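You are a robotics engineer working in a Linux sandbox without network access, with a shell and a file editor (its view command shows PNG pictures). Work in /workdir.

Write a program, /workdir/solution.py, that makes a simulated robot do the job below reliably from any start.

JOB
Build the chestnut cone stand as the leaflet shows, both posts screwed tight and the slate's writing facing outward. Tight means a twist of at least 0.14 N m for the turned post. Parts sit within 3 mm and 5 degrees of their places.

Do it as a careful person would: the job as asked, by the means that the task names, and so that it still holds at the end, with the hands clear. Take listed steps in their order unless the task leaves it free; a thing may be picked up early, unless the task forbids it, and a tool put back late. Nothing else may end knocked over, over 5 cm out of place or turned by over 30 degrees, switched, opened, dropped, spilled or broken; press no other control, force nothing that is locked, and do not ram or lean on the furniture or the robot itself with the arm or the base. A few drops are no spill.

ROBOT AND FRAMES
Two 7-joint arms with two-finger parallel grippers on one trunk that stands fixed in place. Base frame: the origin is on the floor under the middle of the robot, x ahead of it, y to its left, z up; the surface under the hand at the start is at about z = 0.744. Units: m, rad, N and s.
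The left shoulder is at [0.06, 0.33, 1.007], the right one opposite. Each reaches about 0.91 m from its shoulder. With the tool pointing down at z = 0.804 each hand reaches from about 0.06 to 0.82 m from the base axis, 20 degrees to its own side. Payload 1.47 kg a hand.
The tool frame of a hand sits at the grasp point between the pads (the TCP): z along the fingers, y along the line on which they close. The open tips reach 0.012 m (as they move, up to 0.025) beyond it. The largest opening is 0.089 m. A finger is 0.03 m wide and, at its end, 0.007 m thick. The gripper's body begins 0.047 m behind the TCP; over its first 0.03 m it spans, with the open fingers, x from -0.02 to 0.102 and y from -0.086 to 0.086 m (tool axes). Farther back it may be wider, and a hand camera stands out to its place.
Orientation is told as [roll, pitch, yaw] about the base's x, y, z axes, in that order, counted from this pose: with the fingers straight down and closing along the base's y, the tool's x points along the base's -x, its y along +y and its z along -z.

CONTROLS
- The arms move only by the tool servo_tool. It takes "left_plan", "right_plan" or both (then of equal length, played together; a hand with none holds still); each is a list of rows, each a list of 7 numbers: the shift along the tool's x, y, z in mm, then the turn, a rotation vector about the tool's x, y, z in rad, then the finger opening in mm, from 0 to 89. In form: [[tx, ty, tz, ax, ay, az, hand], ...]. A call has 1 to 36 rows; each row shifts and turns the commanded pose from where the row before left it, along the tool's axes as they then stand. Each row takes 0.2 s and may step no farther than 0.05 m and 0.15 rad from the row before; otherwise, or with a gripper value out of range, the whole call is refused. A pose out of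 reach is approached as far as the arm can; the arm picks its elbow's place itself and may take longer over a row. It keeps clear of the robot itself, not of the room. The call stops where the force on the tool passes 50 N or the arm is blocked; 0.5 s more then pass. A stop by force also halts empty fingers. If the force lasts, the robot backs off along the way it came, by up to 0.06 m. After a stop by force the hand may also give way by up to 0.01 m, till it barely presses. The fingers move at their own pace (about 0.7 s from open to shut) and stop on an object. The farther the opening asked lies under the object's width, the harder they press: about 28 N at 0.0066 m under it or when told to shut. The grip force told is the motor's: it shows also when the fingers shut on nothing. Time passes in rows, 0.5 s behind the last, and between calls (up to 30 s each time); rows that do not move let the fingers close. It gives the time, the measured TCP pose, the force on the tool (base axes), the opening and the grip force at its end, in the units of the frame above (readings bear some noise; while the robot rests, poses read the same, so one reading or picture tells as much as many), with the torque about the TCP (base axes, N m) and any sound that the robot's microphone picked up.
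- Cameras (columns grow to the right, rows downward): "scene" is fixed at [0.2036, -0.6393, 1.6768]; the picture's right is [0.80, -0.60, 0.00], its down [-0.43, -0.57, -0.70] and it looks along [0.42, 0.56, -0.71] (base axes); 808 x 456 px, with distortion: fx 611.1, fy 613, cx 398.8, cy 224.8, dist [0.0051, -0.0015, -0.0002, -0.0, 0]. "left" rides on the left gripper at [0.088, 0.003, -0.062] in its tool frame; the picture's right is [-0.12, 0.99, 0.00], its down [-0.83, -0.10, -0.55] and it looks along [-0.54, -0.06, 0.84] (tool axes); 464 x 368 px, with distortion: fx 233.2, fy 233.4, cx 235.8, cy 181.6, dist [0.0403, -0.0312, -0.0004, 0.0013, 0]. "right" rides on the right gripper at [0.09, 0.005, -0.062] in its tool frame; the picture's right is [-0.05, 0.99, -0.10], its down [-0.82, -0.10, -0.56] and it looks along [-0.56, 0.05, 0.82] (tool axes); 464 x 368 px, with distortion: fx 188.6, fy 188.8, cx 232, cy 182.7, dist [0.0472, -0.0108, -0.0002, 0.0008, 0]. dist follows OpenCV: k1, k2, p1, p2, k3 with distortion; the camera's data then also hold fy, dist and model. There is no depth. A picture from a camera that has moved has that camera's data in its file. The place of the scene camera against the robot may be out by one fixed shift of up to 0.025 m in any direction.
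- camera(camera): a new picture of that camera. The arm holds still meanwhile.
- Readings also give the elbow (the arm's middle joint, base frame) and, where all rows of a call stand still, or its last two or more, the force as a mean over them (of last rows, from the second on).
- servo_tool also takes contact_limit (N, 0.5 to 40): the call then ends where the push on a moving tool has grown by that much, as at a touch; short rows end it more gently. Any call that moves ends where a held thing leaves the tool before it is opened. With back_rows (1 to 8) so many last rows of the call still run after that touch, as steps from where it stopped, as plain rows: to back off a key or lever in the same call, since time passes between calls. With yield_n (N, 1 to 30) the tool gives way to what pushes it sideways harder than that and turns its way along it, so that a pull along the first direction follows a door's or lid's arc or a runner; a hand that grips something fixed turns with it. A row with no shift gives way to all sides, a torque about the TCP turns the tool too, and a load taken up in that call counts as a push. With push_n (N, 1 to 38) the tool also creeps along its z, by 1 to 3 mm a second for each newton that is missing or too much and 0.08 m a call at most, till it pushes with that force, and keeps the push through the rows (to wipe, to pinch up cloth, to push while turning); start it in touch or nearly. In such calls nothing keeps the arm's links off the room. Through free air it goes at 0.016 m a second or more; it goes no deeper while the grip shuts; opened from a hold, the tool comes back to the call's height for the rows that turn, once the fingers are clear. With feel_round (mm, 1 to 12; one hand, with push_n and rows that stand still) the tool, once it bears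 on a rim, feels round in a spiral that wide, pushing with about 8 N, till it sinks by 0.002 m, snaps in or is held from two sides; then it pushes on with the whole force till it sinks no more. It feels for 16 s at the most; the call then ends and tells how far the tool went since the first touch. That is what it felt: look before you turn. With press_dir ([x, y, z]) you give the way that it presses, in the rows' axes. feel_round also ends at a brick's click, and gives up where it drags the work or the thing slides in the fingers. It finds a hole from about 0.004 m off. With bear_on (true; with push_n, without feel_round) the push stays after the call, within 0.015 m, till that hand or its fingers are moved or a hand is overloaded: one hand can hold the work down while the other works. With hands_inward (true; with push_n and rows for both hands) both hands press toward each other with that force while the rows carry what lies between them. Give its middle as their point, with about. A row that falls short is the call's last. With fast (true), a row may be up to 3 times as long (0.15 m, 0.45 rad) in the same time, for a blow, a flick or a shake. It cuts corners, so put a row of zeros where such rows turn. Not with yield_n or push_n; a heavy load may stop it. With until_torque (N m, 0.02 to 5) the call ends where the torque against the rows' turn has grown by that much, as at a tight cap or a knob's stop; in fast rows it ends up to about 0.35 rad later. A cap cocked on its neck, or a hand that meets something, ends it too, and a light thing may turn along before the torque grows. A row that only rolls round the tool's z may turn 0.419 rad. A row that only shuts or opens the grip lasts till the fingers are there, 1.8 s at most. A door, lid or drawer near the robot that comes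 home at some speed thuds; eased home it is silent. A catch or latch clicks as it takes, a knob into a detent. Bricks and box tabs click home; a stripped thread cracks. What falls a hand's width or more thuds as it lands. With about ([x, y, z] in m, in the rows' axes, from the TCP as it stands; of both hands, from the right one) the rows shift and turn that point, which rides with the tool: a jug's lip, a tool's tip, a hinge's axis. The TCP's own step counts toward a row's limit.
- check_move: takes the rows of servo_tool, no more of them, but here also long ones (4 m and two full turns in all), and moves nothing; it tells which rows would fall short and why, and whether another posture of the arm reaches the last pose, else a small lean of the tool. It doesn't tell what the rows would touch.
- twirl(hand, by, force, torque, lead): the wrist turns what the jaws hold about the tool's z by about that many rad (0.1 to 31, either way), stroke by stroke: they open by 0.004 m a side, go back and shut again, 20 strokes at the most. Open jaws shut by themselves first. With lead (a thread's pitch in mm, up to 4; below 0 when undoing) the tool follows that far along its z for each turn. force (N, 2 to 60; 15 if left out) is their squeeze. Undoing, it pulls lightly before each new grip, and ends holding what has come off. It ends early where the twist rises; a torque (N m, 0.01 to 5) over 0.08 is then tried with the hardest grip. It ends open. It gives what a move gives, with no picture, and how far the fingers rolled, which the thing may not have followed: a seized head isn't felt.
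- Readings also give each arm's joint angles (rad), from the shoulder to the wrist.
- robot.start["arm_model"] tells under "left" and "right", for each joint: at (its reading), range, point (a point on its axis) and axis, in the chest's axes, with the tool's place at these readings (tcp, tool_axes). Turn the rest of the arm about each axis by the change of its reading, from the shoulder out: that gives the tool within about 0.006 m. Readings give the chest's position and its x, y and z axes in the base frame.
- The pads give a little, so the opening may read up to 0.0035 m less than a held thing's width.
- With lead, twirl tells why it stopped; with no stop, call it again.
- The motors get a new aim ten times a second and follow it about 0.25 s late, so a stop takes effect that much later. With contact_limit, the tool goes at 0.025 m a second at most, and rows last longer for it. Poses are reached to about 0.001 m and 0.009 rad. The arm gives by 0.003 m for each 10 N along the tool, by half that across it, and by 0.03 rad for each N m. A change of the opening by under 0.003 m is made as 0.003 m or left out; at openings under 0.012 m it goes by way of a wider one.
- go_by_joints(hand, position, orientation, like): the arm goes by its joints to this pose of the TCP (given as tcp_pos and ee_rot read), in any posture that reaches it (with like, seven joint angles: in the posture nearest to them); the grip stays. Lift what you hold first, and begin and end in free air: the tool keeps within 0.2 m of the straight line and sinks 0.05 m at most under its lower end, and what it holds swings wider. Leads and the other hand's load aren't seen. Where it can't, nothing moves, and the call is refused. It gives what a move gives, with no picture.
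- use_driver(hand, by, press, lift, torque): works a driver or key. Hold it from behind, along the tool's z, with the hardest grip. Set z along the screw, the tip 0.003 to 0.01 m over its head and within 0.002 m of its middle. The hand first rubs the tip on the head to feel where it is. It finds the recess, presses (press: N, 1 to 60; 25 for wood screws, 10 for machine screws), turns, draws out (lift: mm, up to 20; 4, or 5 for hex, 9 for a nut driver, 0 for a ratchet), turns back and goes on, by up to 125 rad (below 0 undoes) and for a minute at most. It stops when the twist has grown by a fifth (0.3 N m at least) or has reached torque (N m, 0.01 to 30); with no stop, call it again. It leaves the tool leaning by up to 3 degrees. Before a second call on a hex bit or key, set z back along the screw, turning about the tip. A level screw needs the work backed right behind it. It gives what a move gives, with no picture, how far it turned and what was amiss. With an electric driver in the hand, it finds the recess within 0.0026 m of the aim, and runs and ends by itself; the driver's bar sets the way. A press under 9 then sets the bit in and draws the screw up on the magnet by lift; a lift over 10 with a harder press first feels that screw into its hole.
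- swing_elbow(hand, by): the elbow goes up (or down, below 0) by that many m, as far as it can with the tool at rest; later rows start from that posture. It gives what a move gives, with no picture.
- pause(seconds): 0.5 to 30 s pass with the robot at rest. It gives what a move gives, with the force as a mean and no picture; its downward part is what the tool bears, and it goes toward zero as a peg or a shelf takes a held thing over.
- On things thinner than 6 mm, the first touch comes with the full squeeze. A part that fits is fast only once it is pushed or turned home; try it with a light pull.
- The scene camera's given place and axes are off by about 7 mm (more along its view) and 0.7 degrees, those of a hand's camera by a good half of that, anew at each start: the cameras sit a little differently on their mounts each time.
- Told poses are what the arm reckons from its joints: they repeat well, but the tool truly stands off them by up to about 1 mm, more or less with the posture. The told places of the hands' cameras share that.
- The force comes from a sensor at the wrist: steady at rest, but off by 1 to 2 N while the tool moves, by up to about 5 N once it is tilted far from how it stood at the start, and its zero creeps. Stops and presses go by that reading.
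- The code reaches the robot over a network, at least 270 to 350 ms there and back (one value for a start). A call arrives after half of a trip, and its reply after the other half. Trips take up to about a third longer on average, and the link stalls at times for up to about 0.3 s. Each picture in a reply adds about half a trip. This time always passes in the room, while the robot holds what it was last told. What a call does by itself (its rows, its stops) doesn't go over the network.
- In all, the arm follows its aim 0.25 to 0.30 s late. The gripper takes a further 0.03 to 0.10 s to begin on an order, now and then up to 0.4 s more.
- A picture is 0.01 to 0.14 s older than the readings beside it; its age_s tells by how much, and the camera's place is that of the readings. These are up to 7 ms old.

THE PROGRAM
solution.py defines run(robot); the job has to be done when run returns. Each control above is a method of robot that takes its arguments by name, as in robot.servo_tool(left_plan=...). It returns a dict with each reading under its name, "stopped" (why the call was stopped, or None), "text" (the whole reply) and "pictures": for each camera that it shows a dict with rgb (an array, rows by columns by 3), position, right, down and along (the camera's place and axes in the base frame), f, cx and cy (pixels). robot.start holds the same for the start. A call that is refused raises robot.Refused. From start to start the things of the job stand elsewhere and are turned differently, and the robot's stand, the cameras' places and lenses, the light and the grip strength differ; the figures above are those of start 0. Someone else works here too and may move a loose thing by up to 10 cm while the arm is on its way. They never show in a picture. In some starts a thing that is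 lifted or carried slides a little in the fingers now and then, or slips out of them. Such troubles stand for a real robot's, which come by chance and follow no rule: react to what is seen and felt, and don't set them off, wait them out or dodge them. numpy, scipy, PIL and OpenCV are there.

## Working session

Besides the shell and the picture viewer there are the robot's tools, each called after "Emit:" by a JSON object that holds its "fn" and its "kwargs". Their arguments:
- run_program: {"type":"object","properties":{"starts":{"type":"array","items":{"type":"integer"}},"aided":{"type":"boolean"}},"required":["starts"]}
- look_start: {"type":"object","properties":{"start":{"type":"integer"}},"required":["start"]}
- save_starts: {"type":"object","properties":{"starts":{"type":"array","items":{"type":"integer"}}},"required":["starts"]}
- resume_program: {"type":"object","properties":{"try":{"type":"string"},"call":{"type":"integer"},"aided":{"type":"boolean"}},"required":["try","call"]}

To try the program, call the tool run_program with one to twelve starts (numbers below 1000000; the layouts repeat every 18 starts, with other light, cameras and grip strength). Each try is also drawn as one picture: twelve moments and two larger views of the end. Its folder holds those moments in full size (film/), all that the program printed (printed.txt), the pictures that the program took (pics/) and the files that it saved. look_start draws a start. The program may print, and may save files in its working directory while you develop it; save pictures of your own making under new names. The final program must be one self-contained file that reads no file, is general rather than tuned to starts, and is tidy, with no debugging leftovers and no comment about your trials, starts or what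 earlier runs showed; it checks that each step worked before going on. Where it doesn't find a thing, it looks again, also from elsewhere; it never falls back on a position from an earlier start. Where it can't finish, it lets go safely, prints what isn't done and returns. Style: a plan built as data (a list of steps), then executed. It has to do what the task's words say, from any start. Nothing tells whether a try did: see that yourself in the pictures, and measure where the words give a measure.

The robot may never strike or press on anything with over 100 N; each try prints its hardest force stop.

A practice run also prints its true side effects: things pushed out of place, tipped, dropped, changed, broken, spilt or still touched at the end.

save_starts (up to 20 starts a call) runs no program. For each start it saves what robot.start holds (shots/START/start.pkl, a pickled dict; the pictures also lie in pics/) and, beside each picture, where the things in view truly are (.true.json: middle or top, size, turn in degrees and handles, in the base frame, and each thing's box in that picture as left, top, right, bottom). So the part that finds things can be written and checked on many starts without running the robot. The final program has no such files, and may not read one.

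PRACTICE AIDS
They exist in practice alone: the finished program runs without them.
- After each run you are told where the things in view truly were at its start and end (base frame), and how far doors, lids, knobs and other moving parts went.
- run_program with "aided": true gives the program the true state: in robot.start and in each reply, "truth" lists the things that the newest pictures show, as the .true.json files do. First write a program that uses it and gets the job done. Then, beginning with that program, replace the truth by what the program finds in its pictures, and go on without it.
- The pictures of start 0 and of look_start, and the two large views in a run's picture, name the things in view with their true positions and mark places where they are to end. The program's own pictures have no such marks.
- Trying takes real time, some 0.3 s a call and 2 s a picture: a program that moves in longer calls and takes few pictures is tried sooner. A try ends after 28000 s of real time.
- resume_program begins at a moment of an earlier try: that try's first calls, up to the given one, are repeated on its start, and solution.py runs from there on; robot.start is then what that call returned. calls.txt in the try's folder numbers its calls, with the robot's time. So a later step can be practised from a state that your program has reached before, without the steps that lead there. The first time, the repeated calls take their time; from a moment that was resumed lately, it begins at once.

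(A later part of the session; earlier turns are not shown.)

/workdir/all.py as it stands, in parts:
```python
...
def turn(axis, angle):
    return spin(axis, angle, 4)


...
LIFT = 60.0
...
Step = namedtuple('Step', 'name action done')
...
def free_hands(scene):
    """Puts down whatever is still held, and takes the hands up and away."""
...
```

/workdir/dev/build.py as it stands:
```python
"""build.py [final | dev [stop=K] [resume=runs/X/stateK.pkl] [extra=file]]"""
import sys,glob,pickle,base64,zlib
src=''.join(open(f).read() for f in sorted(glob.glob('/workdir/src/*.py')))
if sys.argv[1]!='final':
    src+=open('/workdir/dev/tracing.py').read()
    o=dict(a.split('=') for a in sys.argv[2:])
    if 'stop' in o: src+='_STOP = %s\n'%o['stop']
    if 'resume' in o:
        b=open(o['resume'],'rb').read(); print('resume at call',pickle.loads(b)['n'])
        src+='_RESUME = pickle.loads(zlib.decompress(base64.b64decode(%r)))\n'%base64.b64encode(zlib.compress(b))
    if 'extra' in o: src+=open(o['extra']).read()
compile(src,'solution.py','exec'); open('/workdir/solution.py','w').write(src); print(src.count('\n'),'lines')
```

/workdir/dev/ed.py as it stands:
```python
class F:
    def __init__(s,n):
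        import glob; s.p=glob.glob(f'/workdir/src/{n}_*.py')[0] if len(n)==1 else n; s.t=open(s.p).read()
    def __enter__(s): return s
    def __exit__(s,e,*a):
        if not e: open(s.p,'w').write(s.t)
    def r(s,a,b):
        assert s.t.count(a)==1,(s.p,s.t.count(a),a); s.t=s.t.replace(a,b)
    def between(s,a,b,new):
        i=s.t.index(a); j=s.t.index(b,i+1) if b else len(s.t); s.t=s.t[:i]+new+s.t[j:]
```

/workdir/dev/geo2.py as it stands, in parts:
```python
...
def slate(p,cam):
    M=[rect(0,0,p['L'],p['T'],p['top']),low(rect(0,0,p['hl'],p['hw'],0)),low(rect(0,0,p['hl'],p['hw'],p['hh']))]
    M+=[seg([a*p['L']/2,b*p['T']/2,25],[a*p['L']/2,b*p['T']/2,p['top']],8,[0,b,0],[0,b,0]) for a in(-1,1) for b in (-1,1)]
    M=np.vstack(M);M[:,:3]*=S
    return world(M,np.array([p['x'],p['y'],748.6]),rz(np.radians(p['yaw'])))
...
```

```bash
cd /workdir && cat src/d_arm.py; awk 'length>120 {print FILENAME": "FNR": "$0}' src/*.py
```

```text
# ---------------------------------------------------------------- moving an arm

BACK = shift(z=-55)  # from letting go back to where the fingers are clear
JOINT_WEIGHT = np.array([1.0, 1.0, 0.8, 0.8, 0.5, 0.5, 0.3])


def travel(a, b):
    return norm((a - b) * JOINT_WEIGHT, axis=-1)


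def fill_in(way, step):
    """Postures along the straight pieces of a way, its start left out."""
    pieces = [np.linspace(a, b, int(travel(a, b) / step) + 2)[1:] for a, b in zip(way, way[1:])]
    return np.vstack(pieces)


def slowly(poses):
    """Short steps through these poses, the first left out."""
    return np.concatenate([line(a, b, 15, 0.06) for a, b in zip(poses, poses[1:])])


class Link:
    """The robot, with its newest readings."""

    def __init__(self, robot):
        self.robot, self.reading = robot, robot.start

    def call(self, control, **arguments):
        try:
            reply = getattr(self.robot, control)(**arguments)
        except self.robot.Refused as refusal:
            raise Setback(f'{control} was refused: {refusal}') from refusal
        self.reading = {**self.reading, **reply}
        return reply


class Arm(Kinematics):
    """One arm: its readings, its ways round the obstacles, and what it holds."""

    def __init__(self, name, side, link, scene):
        super().__init__(side)
        self.name, self.link, self.scene = name, link, scene
        self.home = np.array([-0.75, -0.35, 0.0, 1.95, 0.0, 1.35, 0.0])
        self.camera = Camera(link.reading['pictures'][name], self.pose)
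        self.opening = OPEN
        self.aim = self.pose  # the commanded pose, from which the servo's rows go on
        self.held = self.hold = None  # the thing in the fingers, and its pose in the tool frame
        self.source = None  # the target that would put that thing back
        self.claim = []  # postures that it is about to go through
        self.way_back = []  # postures by which it leaves, when it has come near the other hand to watch
        self.shunned = []  # postures that it could not get to

    def read(self, key):
        return np.array(self.link.reading[f'{self.name}_{key}'], float)

    @property
    def pose(self):
        return frame(Rotation.from_euler('xyz', self.read('ee_rot')).as_matrix(), 1000 * self.read('tcp_pos')) @ DOWN

    @property
    def joints(self):
        return self.read('joint angles')

    @property
    def width(self):
        return 1000 * float(self.read('gripper_width'))

    @property
    def squeeze(self):
        return float(self.read('finger_force'))

    # -- planning

    def tool_balls(self, width=None, load=None):
        """The hand's balls, with those of a load (a thing and its pose in the tool frame)."""
        balls = hand_balls(self.width if width is None else width)
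        thing, hold = load or (self.held, self.hold)
        return np.vstack([balls, np.c_[thing.balls_at(hold)]]) if thing else balls

    def body(self, joints, balls):
        centres, radii = self.link_balls(joints)
        return np.concatenate([centres, place(self.tool(joints), balls[:, :3])], -2), np.r_[radii, balls[:, 3]]

    def distance(self, points):
        balls = self.tool_balls() if len(self.claim) else hand_balls(self.width)
        centres, radii = self.body(np.array([self.joints, *self.claim]), balls)
        nearest = [(cdist(points.reshape(-1, 3), each) - radii).min(1) for each in centres]
        return np.min(nearest, 0).reshape(points.shape[:-1]) - 15

    @property
    def other(self):
        return next(arm for arm in self.scene.arms if arm is not self)

    def obstacles(self, *besides):
        """The things to keep clear of. The other arm counts only with a load; without one it is parked first."""
        things = [thing for thing in self.scene.things if thing not in (self.held, *besides)]
        return things + [self.other] * bool(self.other.held)

    def clearance(self, joints, balls, obstacles):
        """How near the arm comes to the obstacles and, from its wrist on, to the room."""
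        centres, radii = self.body(joints, balls)
        return np.minimum(gap(obstacles, centres, radii), gap([self.scene.room], centres[..., 5:, :], radii[5:]))

    def posture(self, pose, near):
        """The cost and the joint angles of an easy posture for a pose, not far from a given one."""
        joints = self.postures(pose)
        if not len(joints):
            return np.inf, None
        cost = awkwardness(joints) + 0.3 * travel(joints, near)
        cost += sum(4 * np.exp(-(travel(joints, bad) / 0.3) ** 2) for bad in self.shunned)
        return cost.min(), joints[cost.argmin()]

    def servo_path(self, joints, poses):
        """The postures along these poses, or None if the servo would come near a limit or fall short."""
        path = self.track(joints, poses)
        low, high = np.minimum(JOINT_LOW, joints - 0.02), np.maximum(JOINT_HIGH, joints + 0.02)
        return path if path is not None and (path > low).all() and (path < high).all() else None

    def routes(self, start, goal, balls, obstacles, tries=120):
        """Yields lists of postures between which straight joint moves lead from start to goal in free air."""
        ends = self.clearance(np.array([start, goal]), balls, obstacles) - 2
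        chance = np.random.default_rng(0)
        for attempt in range(tries):
            rise = (0.08 * attempt if attempt < 7 else chance.uniform(0.1, 0.6)) * np.array([0, -1, 0, 0, 0, 0.6, 0])
            spread = np.clip(0.01 * (attempt - 6), 0, 0.3)
            shares = [0.05, 0.95] if attempt < 7 else np.sort(chance.beta(0.5, 0.5, (2, 7)), 0)
            vias = [np.clip(start + share * (goal - start) + rise + chance.normal(0, spread, 7),
                            JOINT_LOW + 0.15, JOINT_HIGH - 0.15) for share in shares]
            way = [start, *vias, goal] if attempt else [start, goal]
            path = fill_in(way, 0.025)
            margin = np.minimum(ends[0] + 80 * travel(path, start), ends[1] + 80 * travel(path, goal))
            if all((self.clearance(path[part], balls, obstacles) > np.minimum(margin[part], 30)).all()
                   for part in (slice(None, None, 5), slice(None))):
                yield way

    def poses_along(self, way):
        poses = [self.tool(way[0])]
        for pose in self.tool(fill_in(way, 0.05)):
            poses.extend(line(poses[-1], pose, 40.0, 0.13))
        return np.array(poses[1:])

    def carriage(self, start, goal, balls, obstacles, onward):
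        """Poses by which the servo brings a load to a posture, and its postures along the onward poses; or None."""
        for way in islice(self.routes(start, goal, balls, obstacles, 60), 4):
            poses = self.poses_along(way)
            path = self.servo_path(start, np.concatenate([poses, onward]))
            if path is not None and gap(obstacles, *self.link_balls(path)).min() > 0:
                return poses, path[len(poses):]
        return None

    def skim(self, road):
        """The poses of a road, raised into one arch that just clears the obstacles."""
        balls, lifts, road = self.tool_balls(), np.arange(0, 260, 20), road.copy()
        centres = place(road, balls[:, :3]) + lifts[:, None, None, None] * UP
        room = gap(self.obstacles() + [self.scene.room], centres, balls[:, 3])
        heights = ndimage.maximum_filter1d(road[:, Z, 3] + lifts[(room >= np.minimum(room.max(0), 18)).argmax(0)], 3)
        road[:, Z, 3] = np.minimum(np.maximum.accumulate(heights), np.maximum.accumulate(heights[::-1])[::-1])
        return road

    def low_road(self, poses, onward):
        """The same carry made straight across the table and no higher than need be, if the servo can do that."""
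        shares, twist = np.linspace(0, 1, len(poses)), twist_of(inv(self.aim) @ poses[-1])
        direct = self.aim @ nudge(np.outer(shares, twist))
        other_way_round = turn(Z, -2 * pi * np.sign(self.aim[Z, :3] @ twist[3:]) * shares) @ direct
        for turning in (poses, direct, other_way_round):
            road = slowly([self.aim, *self.skim(frame(turning[:, :3, :3], direct[:, :3, 3])), poses[-1]])
            path = self.servo_path(self.joints, np.concatenate([road, self.tool(onward)]))
            if path is not None and gap(self.obstacles(), *self.link_balls(path)).min() > 0:
                return road, path[len(road):]
        return poses, onward

    # -- moving

    def command(self, control, **arguments):
        """Calls a control that moves the arm; tells why it stopped early, if it did."""
        stopped = self.link.call(control, **arguments)['stopped']
        if stopped or control != 'servo_tool':
            self.aim = self.pose
        for _ in range(2):
            if self.held and self.held.soft and self.squeeze < 6:
                self.opening -= 3
                self.link.call('servo_tool', **self.rows(np.zeros((1, 6))))
        if self.held and (self.squeeze < 1.5 or self.width < 2):
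            lost, self.held = self.held, None
            self.scene.forget(lost)
            raise Setback(f'the {lost.name} slipped out of the fingers')
        return stopped

    def rows(self, twists):
        return {f'{self.name}_plan': np.c_[twists, np.full(len(twists), self.opening)].tolist()}

    def follow(self, poses, **options):
        """Takes the tool through the poses, a row for each. The grip on a soft thing is checked more often."""
        count = 18 if self.held and self.held.soft else 36
        for first in range(0, len(poses), count):
            chunk = np.concatenate([self.aim[None], poses[first:first + count]])
            self.aim = chunk[-1]
            if stopped := self.command('servo_tool', **self.rows(twist_of(inv(chunk[:-1]) @ chunk[1:])), **options):
                return stopped
        return None

    def sweep(self, poses):
        """Takes the tool through poses in free air."""
        stopped = self.follow(poses)
        if stopped or apart(self.pose, poses[-1])[0] > 6:
            self.aim = self.pose
            self.shunned.append(self.joints)
            raise Setback(f'the {self.name} hand did not get through: {stopped or "it fell short"}')

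    def move(self, pose, step=20.0):
        self.sweep(line(self.aim, pose, step))

    def withdraw(self, step=10.0):
        """Draws the hand back along its fingers, as far as the arm reaches."""
        self.follow(line(self.aim, self.aim @ BACK, step))
        self.aim = self.pose

    def touch(self, pose, force=3.0, step=3.0):
        """A slow straight move that ends at a touch; tells whether it touched."""
        return bool(self.follow(line(self.aim, pose, step), contact_limit=force))

    def feel_in(self):
        """Feels round until the held thing sinks into its seat; if it does not, lifts it off again."""
        sank = 'sank' in (self.command('servo_tool', **self.rows(np.zeros((3, 6))), push_n=8.0, feel_round=6.0) or '')
        if not sank:
            self.follow(line(self.aim, self.aim @ shift(z=-14), 4))
            self.aim = self.pose
        return sank

    def grip(self, opening):
        before, self.opening = self.opening, float(np.clip(opening, 0, OPEN))
        if self.opening != before:
            self.follow(self.aim[None])

    def way_to(self, goal):
        return next(self.routes(self.joints, goal, self.tool_balls(), self.obstacles() + [self.other]), None)

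    def back_out(self):
        """Takes the hand farther back and up if it stands in a tight corner; tells whether it did."""
        balls, obstacles, ways = self.tool_balls(), self.obstacles() + [self.other], []
        now = self.clearance(self.joints, balls, obstacles)
        for back, up in product((0, 30, 60), (0, 60, 120)) if now < 60 else []:
            poses = line(self.aim, shift(z=up) @ self.aim @ shift(z=-back), 12)
            path = self.servo_path(self.joints, poses)
            if path is not None and (room := self.clearance(path, balls, obstacles)).min() > min(now - 1, 10):
                ways.append((room[-1] - now + up / 5, poses))
        gain, poses = max(ways, key=lambda way: way[0], default=(0, None))
        if gain > 10:
            self.sweep(poses)
        return gain > 10

    def go(self, goal):
        """Goes round the obstacles to a posture, with the hand empty."""
        self.scene.part_arms()
        if not (way := self.way_to(goal) or self.back_out() and self.way_to(goal)):
            raise Setback(f'there is no free way for the {self.name} arm')
        self.claim = []
        try:
            for joints in fill_in(way, 1.2):
                self.way_back += [self.joints] * bool(self.other.held)
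                self.go_straight(joints)
        except Setback:
            self.shunned.append(goal)
            raise

    def go_straight(self, joints):
        """A move by the joints or, where the robot refuses that, by the servo along the same way."""
        pose = self.tool(joints)
        orientation = Rotation.from_matrix((pose @ DOWN)[:3, :3]).as_euler('xyz')
        try:
            stopped = self.command('go_by_joints', hand=self.name, position=(pose[:3, 3] / 1000).tolist(),
                                   orientation=orientation.tolist(), like=joints.tolist())
        except Setback:
            return self.sweep(self.poses_along([self.joints, joints]))
        if stopped:
            raise Setback(f'the {self.name} arm was stopped: {stopped}')
        self.aim = pose

    @property
    def parked(self):
        return apart(self.pose, self.tool(self.home))[0] < 20

    def park(self):
        self.scene.part_arms()
        if self.held or self.parked:
            return
        if not (self.other.held or self.other.parked or self.way_to(self.home)):
            with suppress(Setback):
                self.other.go(self.other.home)
        self.go(self.home)
        self.way_back = []

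    def look(self):
        picture = self.link.call('camera', camera=self.name)['pictures'][self.name]
        bodies = [arm.body(arm.joints, hand_balls(arm.width)) for arm in self.scene.arms]
        return View(picture, self.camera, *map(np.concatenate, zip(*bodies)))
src/f_handling.py: 107:             grasps.append(Grasp(cost, leaning @ tool, 30 + 1.7 * abs(lean), width, LIFT * (slate.pose @ leaning)[:3, Z]))
```

```bash
cd /workdir/dev && cat > /tmp/e.py <<'EOF'
from ed import F
with F('f') as f:
    f.r("""        leaning = turn(X, radians(lean))
""","""        leaning = turn(X, radians(lean))
        out = LIFT * (slate.pose @ leaning)[:3, Z]
""")
    f.r("""width, LIFT * (slate.pose @ leaning)[:3, Z]))""","""width, out))""")
with F('g') as f:
    f.r("""            with suppress(Setback, robot.Refused):
                free_hands(scene)
""","""            carry_out(scene, GIVE_UP, look_first=False)
""")
    f.r("""def carry_out(""","""GIVE_UP = Step('let go', free_hands, None)


def carry_out(""")
EOF
PYTHONPATH=. python3 /tmp/e.py; cd ..; awk 'length>120' src/*.py | wc -l; grep -n "carry_out" -A22 dev/tracing.py | head -70; python3 dev/build.py dev
```

```text
0
111:_carry = carry_out
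112-_STOP = 99
113:def carry_out(scene, step, look_first):
114-    k = _S['k'] = next(i for i, s in enumerate(PLAN) if s is step)
115-    if _STOP < k < len(PLAN) - 1: raise RuntimeError('stop')
116-    pickle.dump(_state(), open('state%03d.pkl' % _S['n'], 'wb'))
117-    L('STEP', k, step.name)
118-    r = _carry(scene, step, look_first or bool(_RESUME and _RESUME.pop('look', 0)))
119-    if k == 0: L(_all(0, scene))
120-    return r
121-_run = run
122-def run(robot):
123-    try: _run(robot)
124-    except Exception: L(traceback.format_exc()); print(traceback.format_exc()[-600:])
125-    _flush(); L('END cpu %.0f' % time.process_time())
126-
127-_print = print
128-def print(*a, **k):
129-    import sys
130-    e = sys.exc_info()[1]
131-    if 'file' not in k and e is not None and not isinstance(e, Setback): _print('CRASH', traceback.format_exc()[-500:]); L('CRASH', traceback.format_exc())
132-    if 'file' not in k: a = [str(x).replace('stand the slate in the slot, its writing outward', 'slate').replace(' slipped out of the fingers', ' SLIP').replace('screw in the ', '').replace('set in the ', '').replace('lay the rail on the posts', 'rail') for x in a]
133-    _print(*a, **k)
2425 lines
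```

```bash
cd /workdir && sed -i "s/k = _S\['k'\] = next(i for i, s in enumerate(PLAN) if s is step)/k = _S['k'] = next((i for i, s in enumerate(PLAN) if s is step), 11)/" dev/tracing.py && grep -n "enumerate(PLAN)" dev/tracing.py && python3 dev/build.py dev && tail -n 45 src/g_steps.py
```

```text
114:    k = _S['k'] = next((i for i, s in enumerate(PLAN) if s is step), 11)
2425 lines
        put_down(scene, arm, [arm.source._replace(cost=-3)] + spare)
    except Setback:
        if arm.held:
            arm.touch(shift(z=scene.room.table - arm.aim[Z, 3]) @ arm.aim)
            let_go(arm)


def free_hands(scene):
    """Puts down whatever is still held, and takes the hands up and away."""
    for arm in sorted(scene.arms, key=lambda arm: bool(arm.held)):
        if arm.held:
            put_back(scene, arm)
        if arm.clearance(arm.joints, arm.tool_balls(), scene.things) < 15:
            arm.grip(max(arm.opening, arm.width + 8))
            arm.withdraw()
    scene.clear_hands()


GIVE_UP = Step('let go', free_hands, None)


def carry_out(scene, step, look_first):
    """Tries a step, after a fresh look at the table if need be; tells whether it went through."""
    try:
        if look_first:
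            free_hands(scene)
            if scene.things:
                scene.relearn()
        step.action(scene)
    except Exception as trouble:  # whatever it is, the hands must not be left holding something
        print(f'{step.name}: {trouble}')
        return False
    return True


def run(robot):
    scene, attempts, went_well = Scene(robot), Counter(), True
    while open_steps := [step for step in PLAN if not step.done(scene)]:
        attempts[open_steps[0]] += 1
        if attempts[open_steps[0]] > ATTEMPTS:
            carry_out(scene, GIVE_UP, look_first=False)
            print('Not done:', '; '.join(step.name for step in PLAN if not step.done(scene)))
            return
        went_well = carry_out(scene, open_steps[0], look_first=not went_well)
    print('The stand is built.')
```

Emit:
{"fn": "run_program", "kwargs": {"starts": [62,63,64,65,66,67,68,69,70,71,72,73]}}

```text
start 62: the program ran to its end; ended at 845 s after 302 calls; force stops 0; side effects: none; picture: runs/036_start62/film.png
truly, at the start (base frame, m): marble foot middle [0.496, -0.111, 0.755], turned -170.0 degrees; holed rail middle [0.731, -0.021, 0.745], turned 90.0 degrees; paper cone middle [0.708, 0.38, 0.754], turned -87.0 degrees; paper cone middle [0.688, 0.302, 0.754], turned 72.0 degrees; paper cone middle [0.654, -0.32, 0.754], turned 5.0 degrees; price slate middle [0.712, 0.223, 0.775], turned -25.0 degrees; turned post middle [0.483, -0.441, 0.751], turned 82.0 degrees; turned post middle [0.484, -0.316, 0.751], turned -179.0 degrees
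truly, at the end (base frame, m): marble foot middle [0.496, -0.112, 0.755], turned -171.0 degrees; holed rail middle [0.498, -0.126, 0.855], turned -171.0 degrees; paper cone middle [0.498, -0.127, 0.835], turned 9.0 degrees; paper cone middle [0.42, -0.138, 0.835], turned 23.0 degrees; paper cone middle [0.577, -0.114, 0.835], turned 24.0 degrees; price slate middle [0.489, -0.073, 0.784], turned -171.0 degrees; turned post middle [0.355, -0.15, 0.815], turned 171.0 degrees; turned post middle [0.641, -0.103, 0.815], turned -69.0 degrees
The stand is built.

start 63: the program ran to its end; ended at 1032 s after 380 calls; force stops 0; side effects: none; picture: runs/036_start63/film.png
truly, at the start (base frame, m): marble foot middle [0.534, -0.006, 0.763], turned 168.0 degrees; holed rail middle [0.834, -0.059, 0.752], turned -73.0 degrees; paper cone middle [0.663, 0.242, 0.762], turned 81.0 degrees; paper cone middle [0.81, -0.351, 0.762], turned 155.0 degrees; paper cone middle [0.682, 0.402, 0.762], turned 99.0 degrees; price slate middle [0.688, 0.328, 0.783], turned -7.0 degrees; turned post middle [0.691, -0.392, 0.759], turned -166.0 degrees; turned post middle [0.657, -0.259, 0.759], turned -73.0 degrees
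truly, at the end (base frame, m): marble foot middle [0.533, -0.005, 0.763], turned 168.0 degrees; holed rail middle [0.53, -0.021, 0.865], turned -12.0 degrees; paper cone middle [0.61, -0.038, 0.845], turned -27.0 degrees; paper cone middle [0.449, -0.004, 0.845], turned 178.0 degrees; paper cone middle [0.531, -0.019, 0.845], turned -12.0 degrees; price slate middle [0.542, 0.034, 0.792], turned 168.0 degrees; turned post middle [0.675, -0.05, 0.824], turned -38.0 degrees; turned post middle [0.385, 0.01, 0.824], turned -107.0 degrees
second post: the post SLIP
second cone: the cone SLIP
The stand is built.

start 64: the program ran to its end; ended at 1052 s after 369 calls; force stops 1, the hardest at 50 N; side effects: none; picture: runs/036_start64/film.png
truly, at the start (base frame, m): marble foot middle [0.573, -0.018, 0.754], turned -10.0 degrees; holed rail middle [0.865, -0.074, 0.743], turned -92.0 degrees; paper cone middle [0.725, 0.17, 0.753], turned 87.0 degrees; paper cone middle [0.715, 0.264, 0.753], turned 89.0 degrees; paper cone middle [0.717, 0.337, 0.753], turned 110.0 degrees; price slate middle [0.83, -0.44, 0.775], turned 101.0 degrees; turned post middle [0.555, -0.26, 0.75], turned -41.0 degrees; turned post middle [0.673, -0.251, 0.75], turned -179.0 degrees
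truly, at the end (base frame, m): marble foot middle [0.522, -0.01, 0.754], turned -11.0 degrees; holed rail middle [0.525, 0.006, 0.862], turned -11.0 degrees; paper cone middle [0.441, 0.023, 0.841], turned -9.0 degrees; paper cone middle [0.524, 0.007, 0.841], turned 4.0 degrees; paper cone middle [0.609, -0.011, 0.841], turned -26.0 degrees; price slate middle [0.514, -0.053, 0.785], turned -11.0 degrees; turned post middle [0.371, 0.034, 0.819], turned 141.0 degrees; turned post middle [0.678, -0.023, 0.819], turned 106.0 degrees
The stand is built.

start 65: the program ran to its end; ended at 1058 s after 364 calls; force stops 0; side effects: none; picture: runs/036_start65/film.png
truly, at the start (base frame, m): marble foot middle [0.704, -0.045, 0.75], turned -93.0 degrees; holed rail middle [0.818, -0.08, 0.74], turned -95.0 degrees; paper cone middle [0.705, 0.219, 0.75], turned 78.0 degrees; paper cone middle [0.711, 0.307, 0.75], turned 87.0 degrees; paper cone middle [0.713, -0.395, 0.75], turned -172.0 degrees; price slate middle [0.734, 0.379, 0.771], turned 3.0 degrees; turned post middle [0.523, -0.128, 0.747], turned 133.0 degrees; turned post middle [0.608, 0.046, 0.747], turned 79.0 degrees
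truly, at the end (base frame, m): marble foot middle [0.699, -0.015, 0.75], turned -94.0 degrees; holed rail middle [0.715, -0.016, 0.855], turned -94.0 degrees; paper cone middle [0.708, -0.1, 0.835], turned 139.0 degrees; paper cone middle [0.72, 0.068, 0.835], turned 28.0 degrees; paper cone middle [0.715, -0.017, 0.835], turned 71.0 degrees; price slate middle [0.658, -0.012, 0.781], turned -94.0 degrees; turned post middle [0.705, -0.167, 0.814], turned -80.0 degrees; turned post middle [0.725, 0.134, 0.814], turned 3.0 degrees
The stand is built.

start 66: the program ran to its end; ended at 958 s after 332 calls; force stops 0; side effects: none; picture: runs/036_start66/film.png
truly, at the start (base frame, m): marble foot middle [0.566, -0.109, 0.758], turned 149.0 degrees; holed rail middle [0.819, -0.147, 0.747], turned 84.0 degrees; paper cone middle [0.669, 0.082, 0.757], turned 90.0 degrees; paper cone middle [0.69, 0.198, 0.757], turned 101.0 degrees; paper cone middle [0.691, 0.288, 0.757], turned 105.0 degrees; price slate middle [0.698, -0.511, 0.779], turned 104.0 degrees; turned post middle [0.584, -0.389, 0.754], turned -4.0 degrees; turned post middle [0.464, -0.521, 0.754], turned 28.0 degrees
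truly, at the end (base frame, m): marble foot middle [0.566, -0.109, 0.758], turned 149.0 degrees; holed rail middle [0.558, -0.123, 0.863], turned 149.0 degrees; paper cone middle [0.484, -0.08, 0.843], turned -31.0 degrees; paper cone middle [0.56, -0.123, 0.843], turned -31.0 degrees; paper cone middle [0.632, -0.167, 0.843], turned -16.0 degrees; price slate middle [0.587, -0.074, 0.788], turned 149.0 degrees; turned post middle [0.427, -0.045, 0.822], turned -25.0 degrees
The stand is built.

start 67: the program ran to its end; ended at 972 s after 332 calls; force stops 0; side effects: none; picture: runs/036_start67/film.png
truly, at the start (base frame, m): marble foot middle [0.643, 0.058, 0.759], turned 37.0 degrees; holed rail middle [0.847, 0.164, 0.75], turned 91.0 degrees; paper cone middle [0.702, 0.271, 0.758], turned 103.0 degrees; paper cone middle [0.697, 0.35, 0.758], turned 96.0 degrees; paper cone middle [0.687, 0.445, 0.758], turned 102.0 degrees; price slate middle [0.831, -0.299, 0.778], turned 101.0 degrees; turned post middle [0.653, -0.228, 0.756], turned -162.0 degrees; turned post middle [0.759, -0.306, 0.756], turned 91.0 degrees
truly, at the end (base frame, m): marble foot middle [0.631, 0.072, 0.759], turned 37.0 degrees; holed rail middle [0.623, 0.083, 0.852], turned 37.0 degrees; paper cone middle [0.623, 0.084, 0.835], turned 82.0 degrees; paper cone middle [0.564, 0.039, 0.835], turned 97.0 degrees; paper cone middle [0.681, 0.128, 0.835], turned -8.0 degrees; price slate middle [0.653, 0.042, 0.786], turned 37.0 degrees; turned post middle [0.514, 0.002, 0.816], turned -23.0 degrees; turned post middle [0.73, 0.165, 0.816], turned 38.0 degrees
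The stand is built.

start 68: the program ran to its end; ended at 1116 s after 413 calls; force stops 0; side effects: none; picture: runs/036_start68/film.png
truly, at the start (base frame, m): marble foot middle [0.585, -0.015, 0.758], turned -20.0 degrees; holed rail middle [0.864, -0.049, 0.748], turned -93.0 degrees; paper cone middle [0.67, 0.229, 0.757], turned 89.0 degrees; paper cone middle [0.657, 0.321, 0.757], turned 84.0 degrees; paper cone middle [0.636, 0.43, 0.757], turned 110.0 degrees; price slate middle [0.772, -0.327, 0.78], turned 97.0 degrees; turned post middle [0.659, -0.278, 0.755], turned 107.0 degrees; turned post middle [0.521, -0.319, 0.755], turned 66.0 degrees
truly, at the end (base frame, m): marble foot middle [0.533, 0.002, 0.758], turned -21.0 degrees; holed rail middle [0.539, 0.017, 0.865], turned -21.0 degrees; paper cone middle [0.46, 0.046, 0.844], turned -21.0 degrees; paper cone middle [0.539, 0.016, 0.844], turned -21.0 degrees; paper cone middle [0.617, -0.014, 0.844], turned -21.0 degrees; price slate middle [0.518, -0.038, 0.789], turned -21.0 degrees; turned post middle [0.394, 0.072, 0.823], turned 121.0 degrees; turned post middle [0.683, -0.037, 0.823], turned -122.0 degrees
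rail: the fingers met something on their way to the rail
rail: the rail SLIP
The stand is built.

start 69: the program ran to its end; ended at 921 s after 320 calls; force stops 0; side effects: none; picture: runs/036_start69/film.png
truly, at the start (base frame, m): marble foot middle [0.613, -0.022, 0.755], turned -39.0 degrees; holed rail middle [0.833, -0.051, 0.745], turned 98.0 degrees; paper cone middle [0.695, 0.202, 0.754], turned 90.0 degrees; paper cone middle [0.717, 0.272, 0.754], turned 103.0 degrees; paper cone middle [0.707, 0.385, 0.754], turned 79.0 degrees; price slate middle [0.848, -0.361, 0.774], turned 93.0 degrees; turned post middle [0.656, -0.287, 0.751], turned 165.0 degrees; turned post middle [0.475, -0.296, 0.751], turned 51.0 degrees
truly, at the end (base frame, m): marble foot middle [0.598, -0.041, 0.755], turned -38.0 degrees; holed rail middle [0.608, -0.03, 0.852], turned 141.0 degrees; paper cone middle [0.669, -0.079, 0.834], turned -8.0 degrees; paper cone middle [0.546, 0.018, 0.834], turned -39.0 degrees; paper cone middle [0.608, -0.03, 0.834], turned -23.0 degrees; price slate middle [0.575, -0.072, 0.783], turned -38.0 degrees; turned post middle [0.718, -0.117, 0.814], turned 112.0 degrees; turned post middle [0.497, 0.058, 0.814], turned -97.0 degrees
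The stand is built.

start 70: the program ran to its end; ended at 1010 s after 321 calls; force stops 0; side effects: none; picture: runs/036_start70/film.png
truly, at the start (base frame, m): marble foot middle [0.561, -0.006, 0.764], turned 153.0 degrees; holed rail middle [0.867, -0.076, 0.754], turned -103.0 degrees; paper cone middle [0.712, 0.183, 0.764], turned 107.0 degrees; paper cone middle [0.9, -0.354, 0.764], turned 180.0 degrees; paper cone middle [0.674, 0.4, 0.764], turned 112.0 degrees; price slate middle [0.691, 0.29, 0.785], turned 7.0 degrees; turned post middle [0.682, -0.26, 0.761], turned 90.0 degrees; turned post middle [0.594, -0.266, 0.761], turned -160.0 degrees; slate holder middle [0.691, 0.29, 0.756], turned -173.0 degrees
truly, at the end (base frame, m): marble foot middle [0.561, -0.006, 0.764], turned 153.0 degrees; holed rail middle [0.555, -0.02, 0.868], turned -27.0 degrees; paper cone middle [0.555, -0.021, 0.848], turned -27.0 degrees; paper cone middle [0.48, 0.017, 0.848], turned -163.0 degrees; paper cone middle [0.627, -0.058, 0.848], turned -12.0 degrees; price slate middle [0.58, 0.031, 0.794], turned 153.0 degrees; turned post middle [0.687, -0.088, 0.827], turned 13.0 degrees; turned post middle [0.421, 0.049, 0.827], turned -13.0 degrees
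The stand is built.

start 71: the program ran to its end; ended at 925 s after 335 calls; force stops 0; side effects: none; picture: runs/036_start71/film.png
truly, at the start (base frame, m): marble foot middle [0.582, -0.099, 0.761], turned -128.0 degrees; holed rail middle [0.847, -0.148, 0.751], turned -110.0 degrees; paper cone middle [0.707, 0.152, 0.76], turned 99.0 degrees; paper cone middle [0.706, 0.223, 0.76], turned 102.0 degrees; paper cone middle [0.725, 0.337, 0.76], turned 89.0 degrees; price slate middle [0.865, -0.399, 0.78], turned 64.0 degrees; turned post middle [0.715, -0.384, 0.757], turned 100.0 degrees; turned post middle [0.489, -0.353, 0.757], turned 132.0 degrees
truly, at the end (base frame, m): marble foot middle [0.571, -0.092, 0.761], turned -128.0 degrees; holed rail middle [0.583, -0.101, 0.858], turned 52.0 degrees; paper cone middle [0.583, -0.101, 0.839], turned 82.0 degrees; paper cone middle [0.534, -0.162, 0.839], turned 82.0 degrees; paper cone middle [0.631, -0.038, 0.839], turned 7.0 degrees; price slate middle [0.541, -0.067, 0.789], turned -128.0 degrees; turned post middle [0.495, -0.211, 0.82], turned 171.0 degrees; turned post middle [0.67, 0.01, 0.82], turned 26.0 degrees
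The stand is built.

start 72: the program ran to its end; ended at 1079 s after 357 calls; force stops 0; side effects: none; picture: runs/036_start72/film.png
truly, at the start (base frame, m): marble foot middle [0.563, -0.015, 0.761], turned -133.0 degrees; holed rail middle [0.832, -0.015, 0.751], turned 95.0 degrees; paper cone middle [0.73, 0.222, 0.76], turned 78.0 degrees; paper cone middle [0.736, 0.307, 0.76], turned 88.0 degrees; paper cone middle [0.712, 0.391, 0.76], turned 106.0 degrees; price slate middle [0.829, -0.302, 0.782], turned 88.0 degrees; turned post middle [0.677, -0.335, 0.757], turned 129.0 degrees; turned post middle [0.555, -0.313, 0.757], turned 163.0 degrees
truly, at the end (base frame, m): marble foot middle [0.563, -0.015, 0.761], turned -133.0 degrees; holed rail middle [0.575, -0.025, 0.866], turned 47.0 degrees; paper cone middle [0.516, -0.086, 0.846], turned 92.0 degrees; paper cone middle [0.575, -0.025, 0.846], turned 92.0 degrees; paper cone middle [0.632, 0.035, 0.846], turned 2.0 degrees; price slate middle [0.533, 0.014, 0.792], turned -133.0 degrees; turned post middle [0.679, 0.086, 0.825], turned 154.0 degrees; turned post middle [0.47, -0.137, 0.825], turned 11.0 degrees
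first post: the fingers did not close on the post
The stand is built.

start 73: the program ran to its end; ended at 899 s after 298 calls; force stops 0; side effects: none; picture: runs/036_start73/film.png
truly, at the start (base frame, m): marble foot middle [0.476, 0.117, 0.746], turned -27.0 degrees; holed rail middle [0.748, 0.065, 0.737], turned -80.0 degrees; paper cone middle [0.641, 0.295, 0.745], turned 114.0 degrees; paper cone middle [0.635, 0.387, 0.745], turned 100.0 degrees; paper cone middle [0.74, -0.289, 0.745], turned -165.0 degrees; price slate middle [0.619, 0.491, 0.764], turned 2.0 degrees; turned post middle [0.54, -0.067, 0.743], turned 53.0 degrees; turned post middle [0.484, -0.177, 0.743], turned -137.0 degrees
truly, at the end (base frame, m): marble foot middle [0.476, 0.117, 0.746], turned -27.0 degrees; holed rail middle [0.483, 0.129, 0.838], turned -27.0 degrees; paper cone middle [0.549, 0.095, 0.821], turned -12.0 degrees; paper cone middle [0.416, 0.162, 0.821], turned -12.0 degrees; paper cone middle [0.484, 0.129, 0.821], turned 107.0 degrees; price slate middle [0.46, 0.084, 0.773], turned -27.0 degrees; turned post middle [0.363, 0.19, 0.802], turned 2.0 degrees; turned post middle [0.601, 0.067, 0.802], turned -178.0 degrees
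The stand is built.
```

```bash
cd /workdir && grep -n -i "force\|SETBACK" runs/036_start64/log.txt | cut -c1-260 | head -20; grep -n -i "force" runs/036_start64/calls.txt | cut -c1-200 | head; cat dev/lg.sh
```

```text
157:  74  180.2    servo r 16{'contact_limit': 3.0} -> [569.5 104.1 800.7] w24.8 g27.3 F[0.2 0.3 1. ] T[-0.08 -0.03  0.05] stopped in row 14 (right hand): the force on the tool changed by as much as was asked; the commanded pose now lies on the row's line, as 
190:  93  218.8    servo r 11{'contact_limit': 3.0} -> [372.   32.  847.3] w24.8 g28.0 F[-0.1 -0.1  0.4] T[-0.05  0.04 -0.02] stopped in row 11 (right hand): the force on the tool changed by as much as was asked; the commanded pose now lies on the row's line, 
194:  95  284.1    twirl r {'by': 25.0, 'force': 15.0, 'lead': 1.0, 'torque': 0.2} -> [371.6  33.5 844.1] w37.7 g0.1 F[0.  0.  0.2] T[0.01 0.   0.01]  fingers rolled: 19.373
195:  96  331.2    twirl r {'by': 25.0, 'force': 15.0, 'lead': 1.0, 'torque': 0.2} -> [371.6  33.1 843.6] w37.7 g0.1 F[0.  0.1 0.2] T[-0.01  0.01  0.01] the twist at the wrist rose to the torque asked for fingers rolled: 8.098
249: 130  418.2    servo r 16{'contact_limit': 3.0} -> [ 548.8 -157.2  797.7] w24.8 g28.1 F[0.3 0.6 0.7] T[-0.08 -0.04  0.1 ] stopped in row 15 (right hand): the force on the tool changed by as much as was asked; the commanded pose now lies on the row's line, 
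283: 150  459.8    servo r 12{'contact_limit': 3.0} -> [678.2 -24.8 846.5] w24.8 g28.3 F[-0.2  0.1  0.2] T[ 0.   -0.01  0.  ] stopped in row 12 (right hand): the force on the tool changed by as much as was asked; the commanded pose now lies on the row's line, 
288: 153  529.5    twirl r {'by': 25.0, 'force': 15.0, 'lead': 1.0, 'torque': 0.2} -> [679.2 -23.9 843.6] w37.7 g0.0 F[ 0.  -0.2 -0.4] T[ 0.03 -0.01  0.  ]  fingers rolled: 19.548
289: 154  574.6    twirl r {'by': 25.0, 'force': 15.0, 'lead': 1.0, 'torque': 0.2} -> [678.8 -24.5 842.8] w37.7 g0.1 F[-0.3 -0.1  0.2] T[ 0.02 -0.05  0.01] the twist at the wrist rose to the torque asked for fingers rolled: 8.081
314: 167  599.6    servo r 29{'contact_limit': 15.0} -> [ 738.3 -158.4  777.1] w26.0 g0.4 F[-0.5 -0.1  2.2] T[ 0.01 -0.15 -0.02] stopped in row 26 (right hand): the force on the tool passed its limit at 50 N (the readings are from after the stop); the commande
352: 193  653.2    servo r 13{'contact_limit': 10.0} -> [523.7   4.8 880.9] w62.4 g28.2 F[-0.9 -0.2  0. ] T[-0.02 -0.03  0.01] stopped in row 13 (right hand): the force on the tool changed by as much as was asked; the commanded pose now lies on the row's line,
442: 250  780.6    servo l 2{'contact_limit': 3.0} -> [613.2  -0.1 907.5] w58.8 g15.1 F[-0.2 -0.3  1.4] T[ 0.12 -0.07  0.03] stopped in row 2 (left hand): the force on the tool changed by as much as was asked; the commanded pose now lies on the row's line, as 
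489: 278  844.5    servo l 2{'contact_limit': 3.0} -> [524.3  12.4 896.6] w55.6 g6.9 F[0.1 0.3 0.8] T[ 0.09 -0.03  0.02] stopped in row 2 (left hand): the force on the tool changed by as much as was asked; the commanded pose now lies on the row's line, as far 
539: 309  918.5    servo l 2{'contact_limit': 3.0} -> [440.7  26.9 905.9] w58.8 g11.9 F[0.  0.  1.3] T[ 0.12 -0.08  0.06] stopped in row 2 (left hand): the force on the tool changed by as much as was asked; the commanded pose now lies on the row's line, as far
596: 341  997.1    servo r 10{'contact_limit': 3.0} -> [550.6 -82.7 820.9] w7.6 g27.7 F[-0.8 -0.6 -1.7] T[-0.01 -0.1  -0.01] stopped in row 10 (right hand): the force on the tool changed by as much as was asked; the commanded pose now lies on the row's line, a
#!/bin/bash
# lg.sh run from to [all]: compact log between call numbers
awk -v a=$2 -v b=$3 -v all=$4 '/^ *[0-9]+ +[0-9.]+ /{n=$1} n>=a && n<=b && (all!="" || !($3=="fit" && /\[[0-9]+, [0-9]+, [0-9]+, /))' /workdir/runs/$1/log.txt | grep -v "go_by.*\] *$\|  < \(take\|bring\|let_go\|put_down\|free_hands\|screw_down\|check_seated\|lower\)\| camera \|> check_hold\|> put_down\|> lower\|> bring\|> take" | sed -e 's/ \+/ /g' -e "s/{'contact_limit': \([0-9.]*\)}/c\1/" -e 's/\[ /[/g' -e 's/stopped in row \([0-9]*\) ([a-z]* hand): /@\1 /' -e 's/the force on the tool changed by as much as was asked.*/TOUCH/' -e 's/; the commanded pose.*//' -e 's/ T\[[^]]*\]//' -e 's/servo //' -e 's/^ \([0-9]*\) [0-9]*\.[0-9] / \1 /' -e 's/cpu [0-9.]* //' | grep -v "fit foot.*moved \[-\?0\.[0-9]* -\?0\." | cut -c1-170
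```

View /workdir/runs/036_start66/film.png

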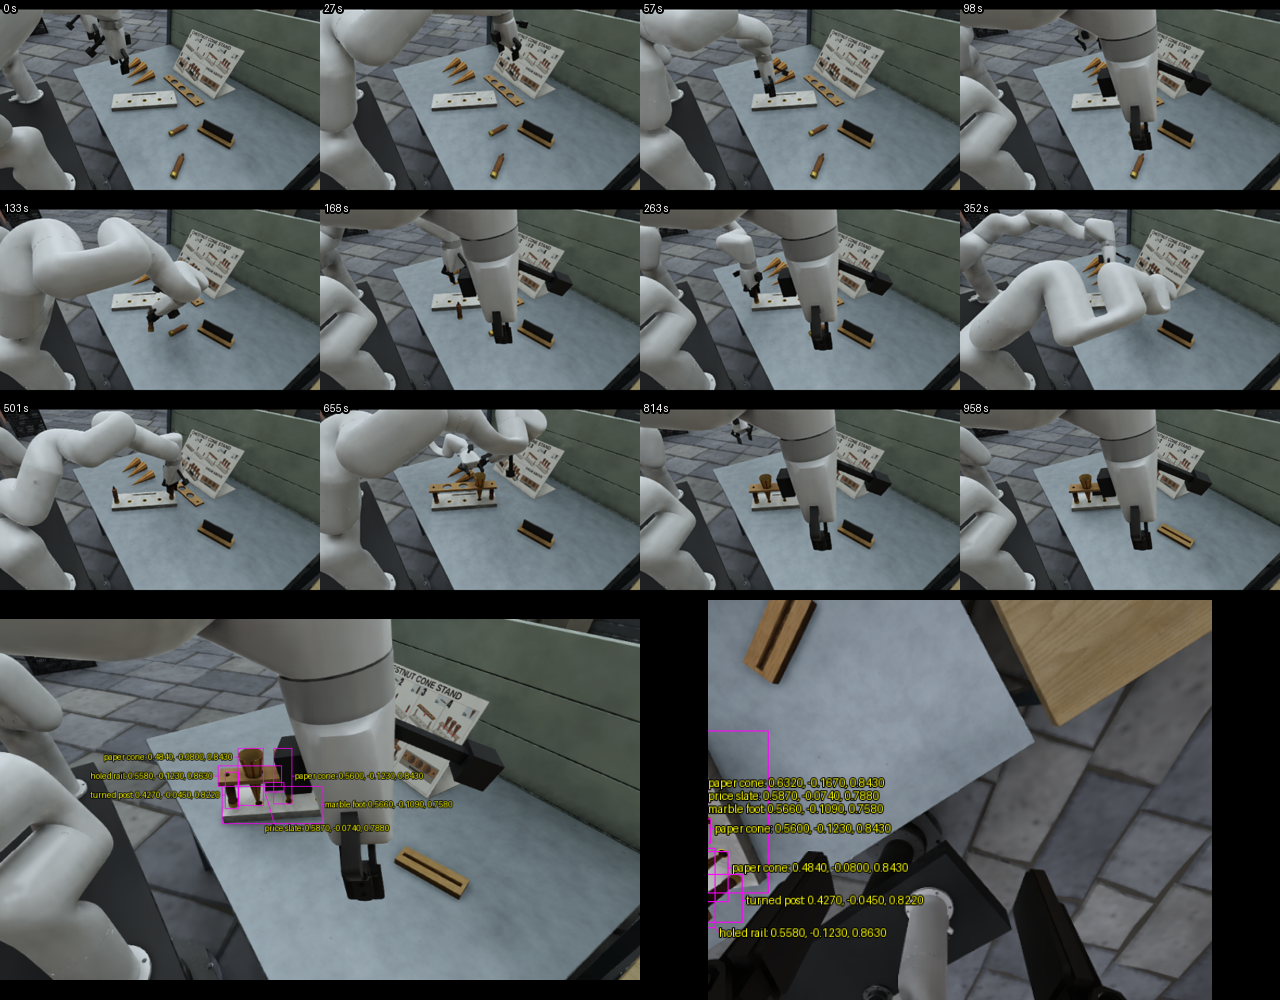

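```bash
cd /workdir && bash dev/lg.sh 036_start64 155 180 all; sed -n 314p runs/036_start64/log.txt; grep -n "^ *16[4-9]" runs/036_start64/calls.txt | cut -c1-400; ls runs/036_start64 | grep -v "^[sv][0-9]" | head -30
```

```text
 155 r 1 -> [678.8 -24.5 842.8] w49.6 g0.1 F[-0.3 0.1 0.1] 
 156 r 4 -> [678.8 -24.1 917.2] w49.6 g0.0 F[-0.1 -0.4 0.3] 
 156 > check_seated
 157 fit foot@[519.8 -10.8 763. ] rpy[0. 0. -10.8] [157] share 0.97/89 moved [-1.8 0.9 0. ] 0.1° 
 157 fit post@[676.8 -24.5 818. ] rpy[0. -0.7 -10.8] [157] share 0.84/60 moved [0.3 -0.2 1.1] 0.7° 
 157 SEATED post True 
 157 STEP 4 lay the rail on the posts
 157 > slide_rail
 161 r 1 -> [805.6 -115.7 821.5] w57.5 g0.1 F[-0.4 0. -0.5] 
 162 fit rail@[864.9 -75.4 743.5] rpy[0. 0. -91.9] [162] share 0.74/100 moved [0. -1.2 0. ] 0.0° 
 163 r 2 -> [819.6 -117.2 807.4] w57.5 g0.2 F[-0.4 0.1 -0.6] 
 164 r 14c5 -> [857.1 -118.4 768.2] w57.5 g0.0 F[-0.4 0.1 -1. ] 
 164 short of [-0.2 -0. 1. ]
 165 r 1 -> [857. -118.7 767.8] w44.8 g0.0 F[-0.5 0. -0.6] 
 166 r 1 -> [856.9 -118.8 767.9] w41.2 g28.1 F[-0.5 -0.2 -0.5] 
 167 r 29c15.0 -> [738.3 -158.4 777.1] w26.0 g0.4 F[-0.5 -0.1 2.2] @26 the force on the tool passed its limit at 50 N (the readings are from after the stop)
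 168 r 1 -> [739.3 -157.5 776.9] w58.0 g0.1 F[-0.4 -0.1 -0.7] 
 169 r 6 -> [701.1 -151.4 815.4] w58.0 g0.1 F[-0.2 -0.1 -0.9] 
 174 r 1 -> [650.1 -115. 859.4] w88.8 g0.0 F[-0.2 0.2 -0.5] 
 175 fit rail@[754.1 -97.3 743.5] rpy[0. 0. -99.3] [170, 175] share 0.92/203 moved [1. 18.4 0. ] 0.0° 
 175 < slide_rail 
 176 r 1 -> [650.2 -115. 859.4] w78.8 g0.0 F[-0.1 0.2 -0.6] 
 167  599.6    servo r 29{'contact_limit': 15.0} -> [ 738.3 -158.4  777.1] w26.0 g0.4 F[-0.5 -0.1  2.2] T[ 0.01 -0.15 -0.02] stopped in row 26 (right hand): the force on the tool passed its limit at 50 N (the readings are from after the stop); the commanded pose is now the measured one
164:164 590.9 s servo_tool
165:165 592.2 s servo_tool
166:166 593.4 s servo_tool
167:167 599.6 s servo_tool
168:168 601.0 s servo_tool
169:169 603.1 s servo_tool
calls.txt
film
film.png
log.txt
pics
printed.txt
solution.py
state000.pkl
state044.pkl
state057.pkl
state112.pkl
state157.pkl
state208.pkl
state254.pkl
state282.pkl
state323.pkl
state360.pkl
state367.pkl
```

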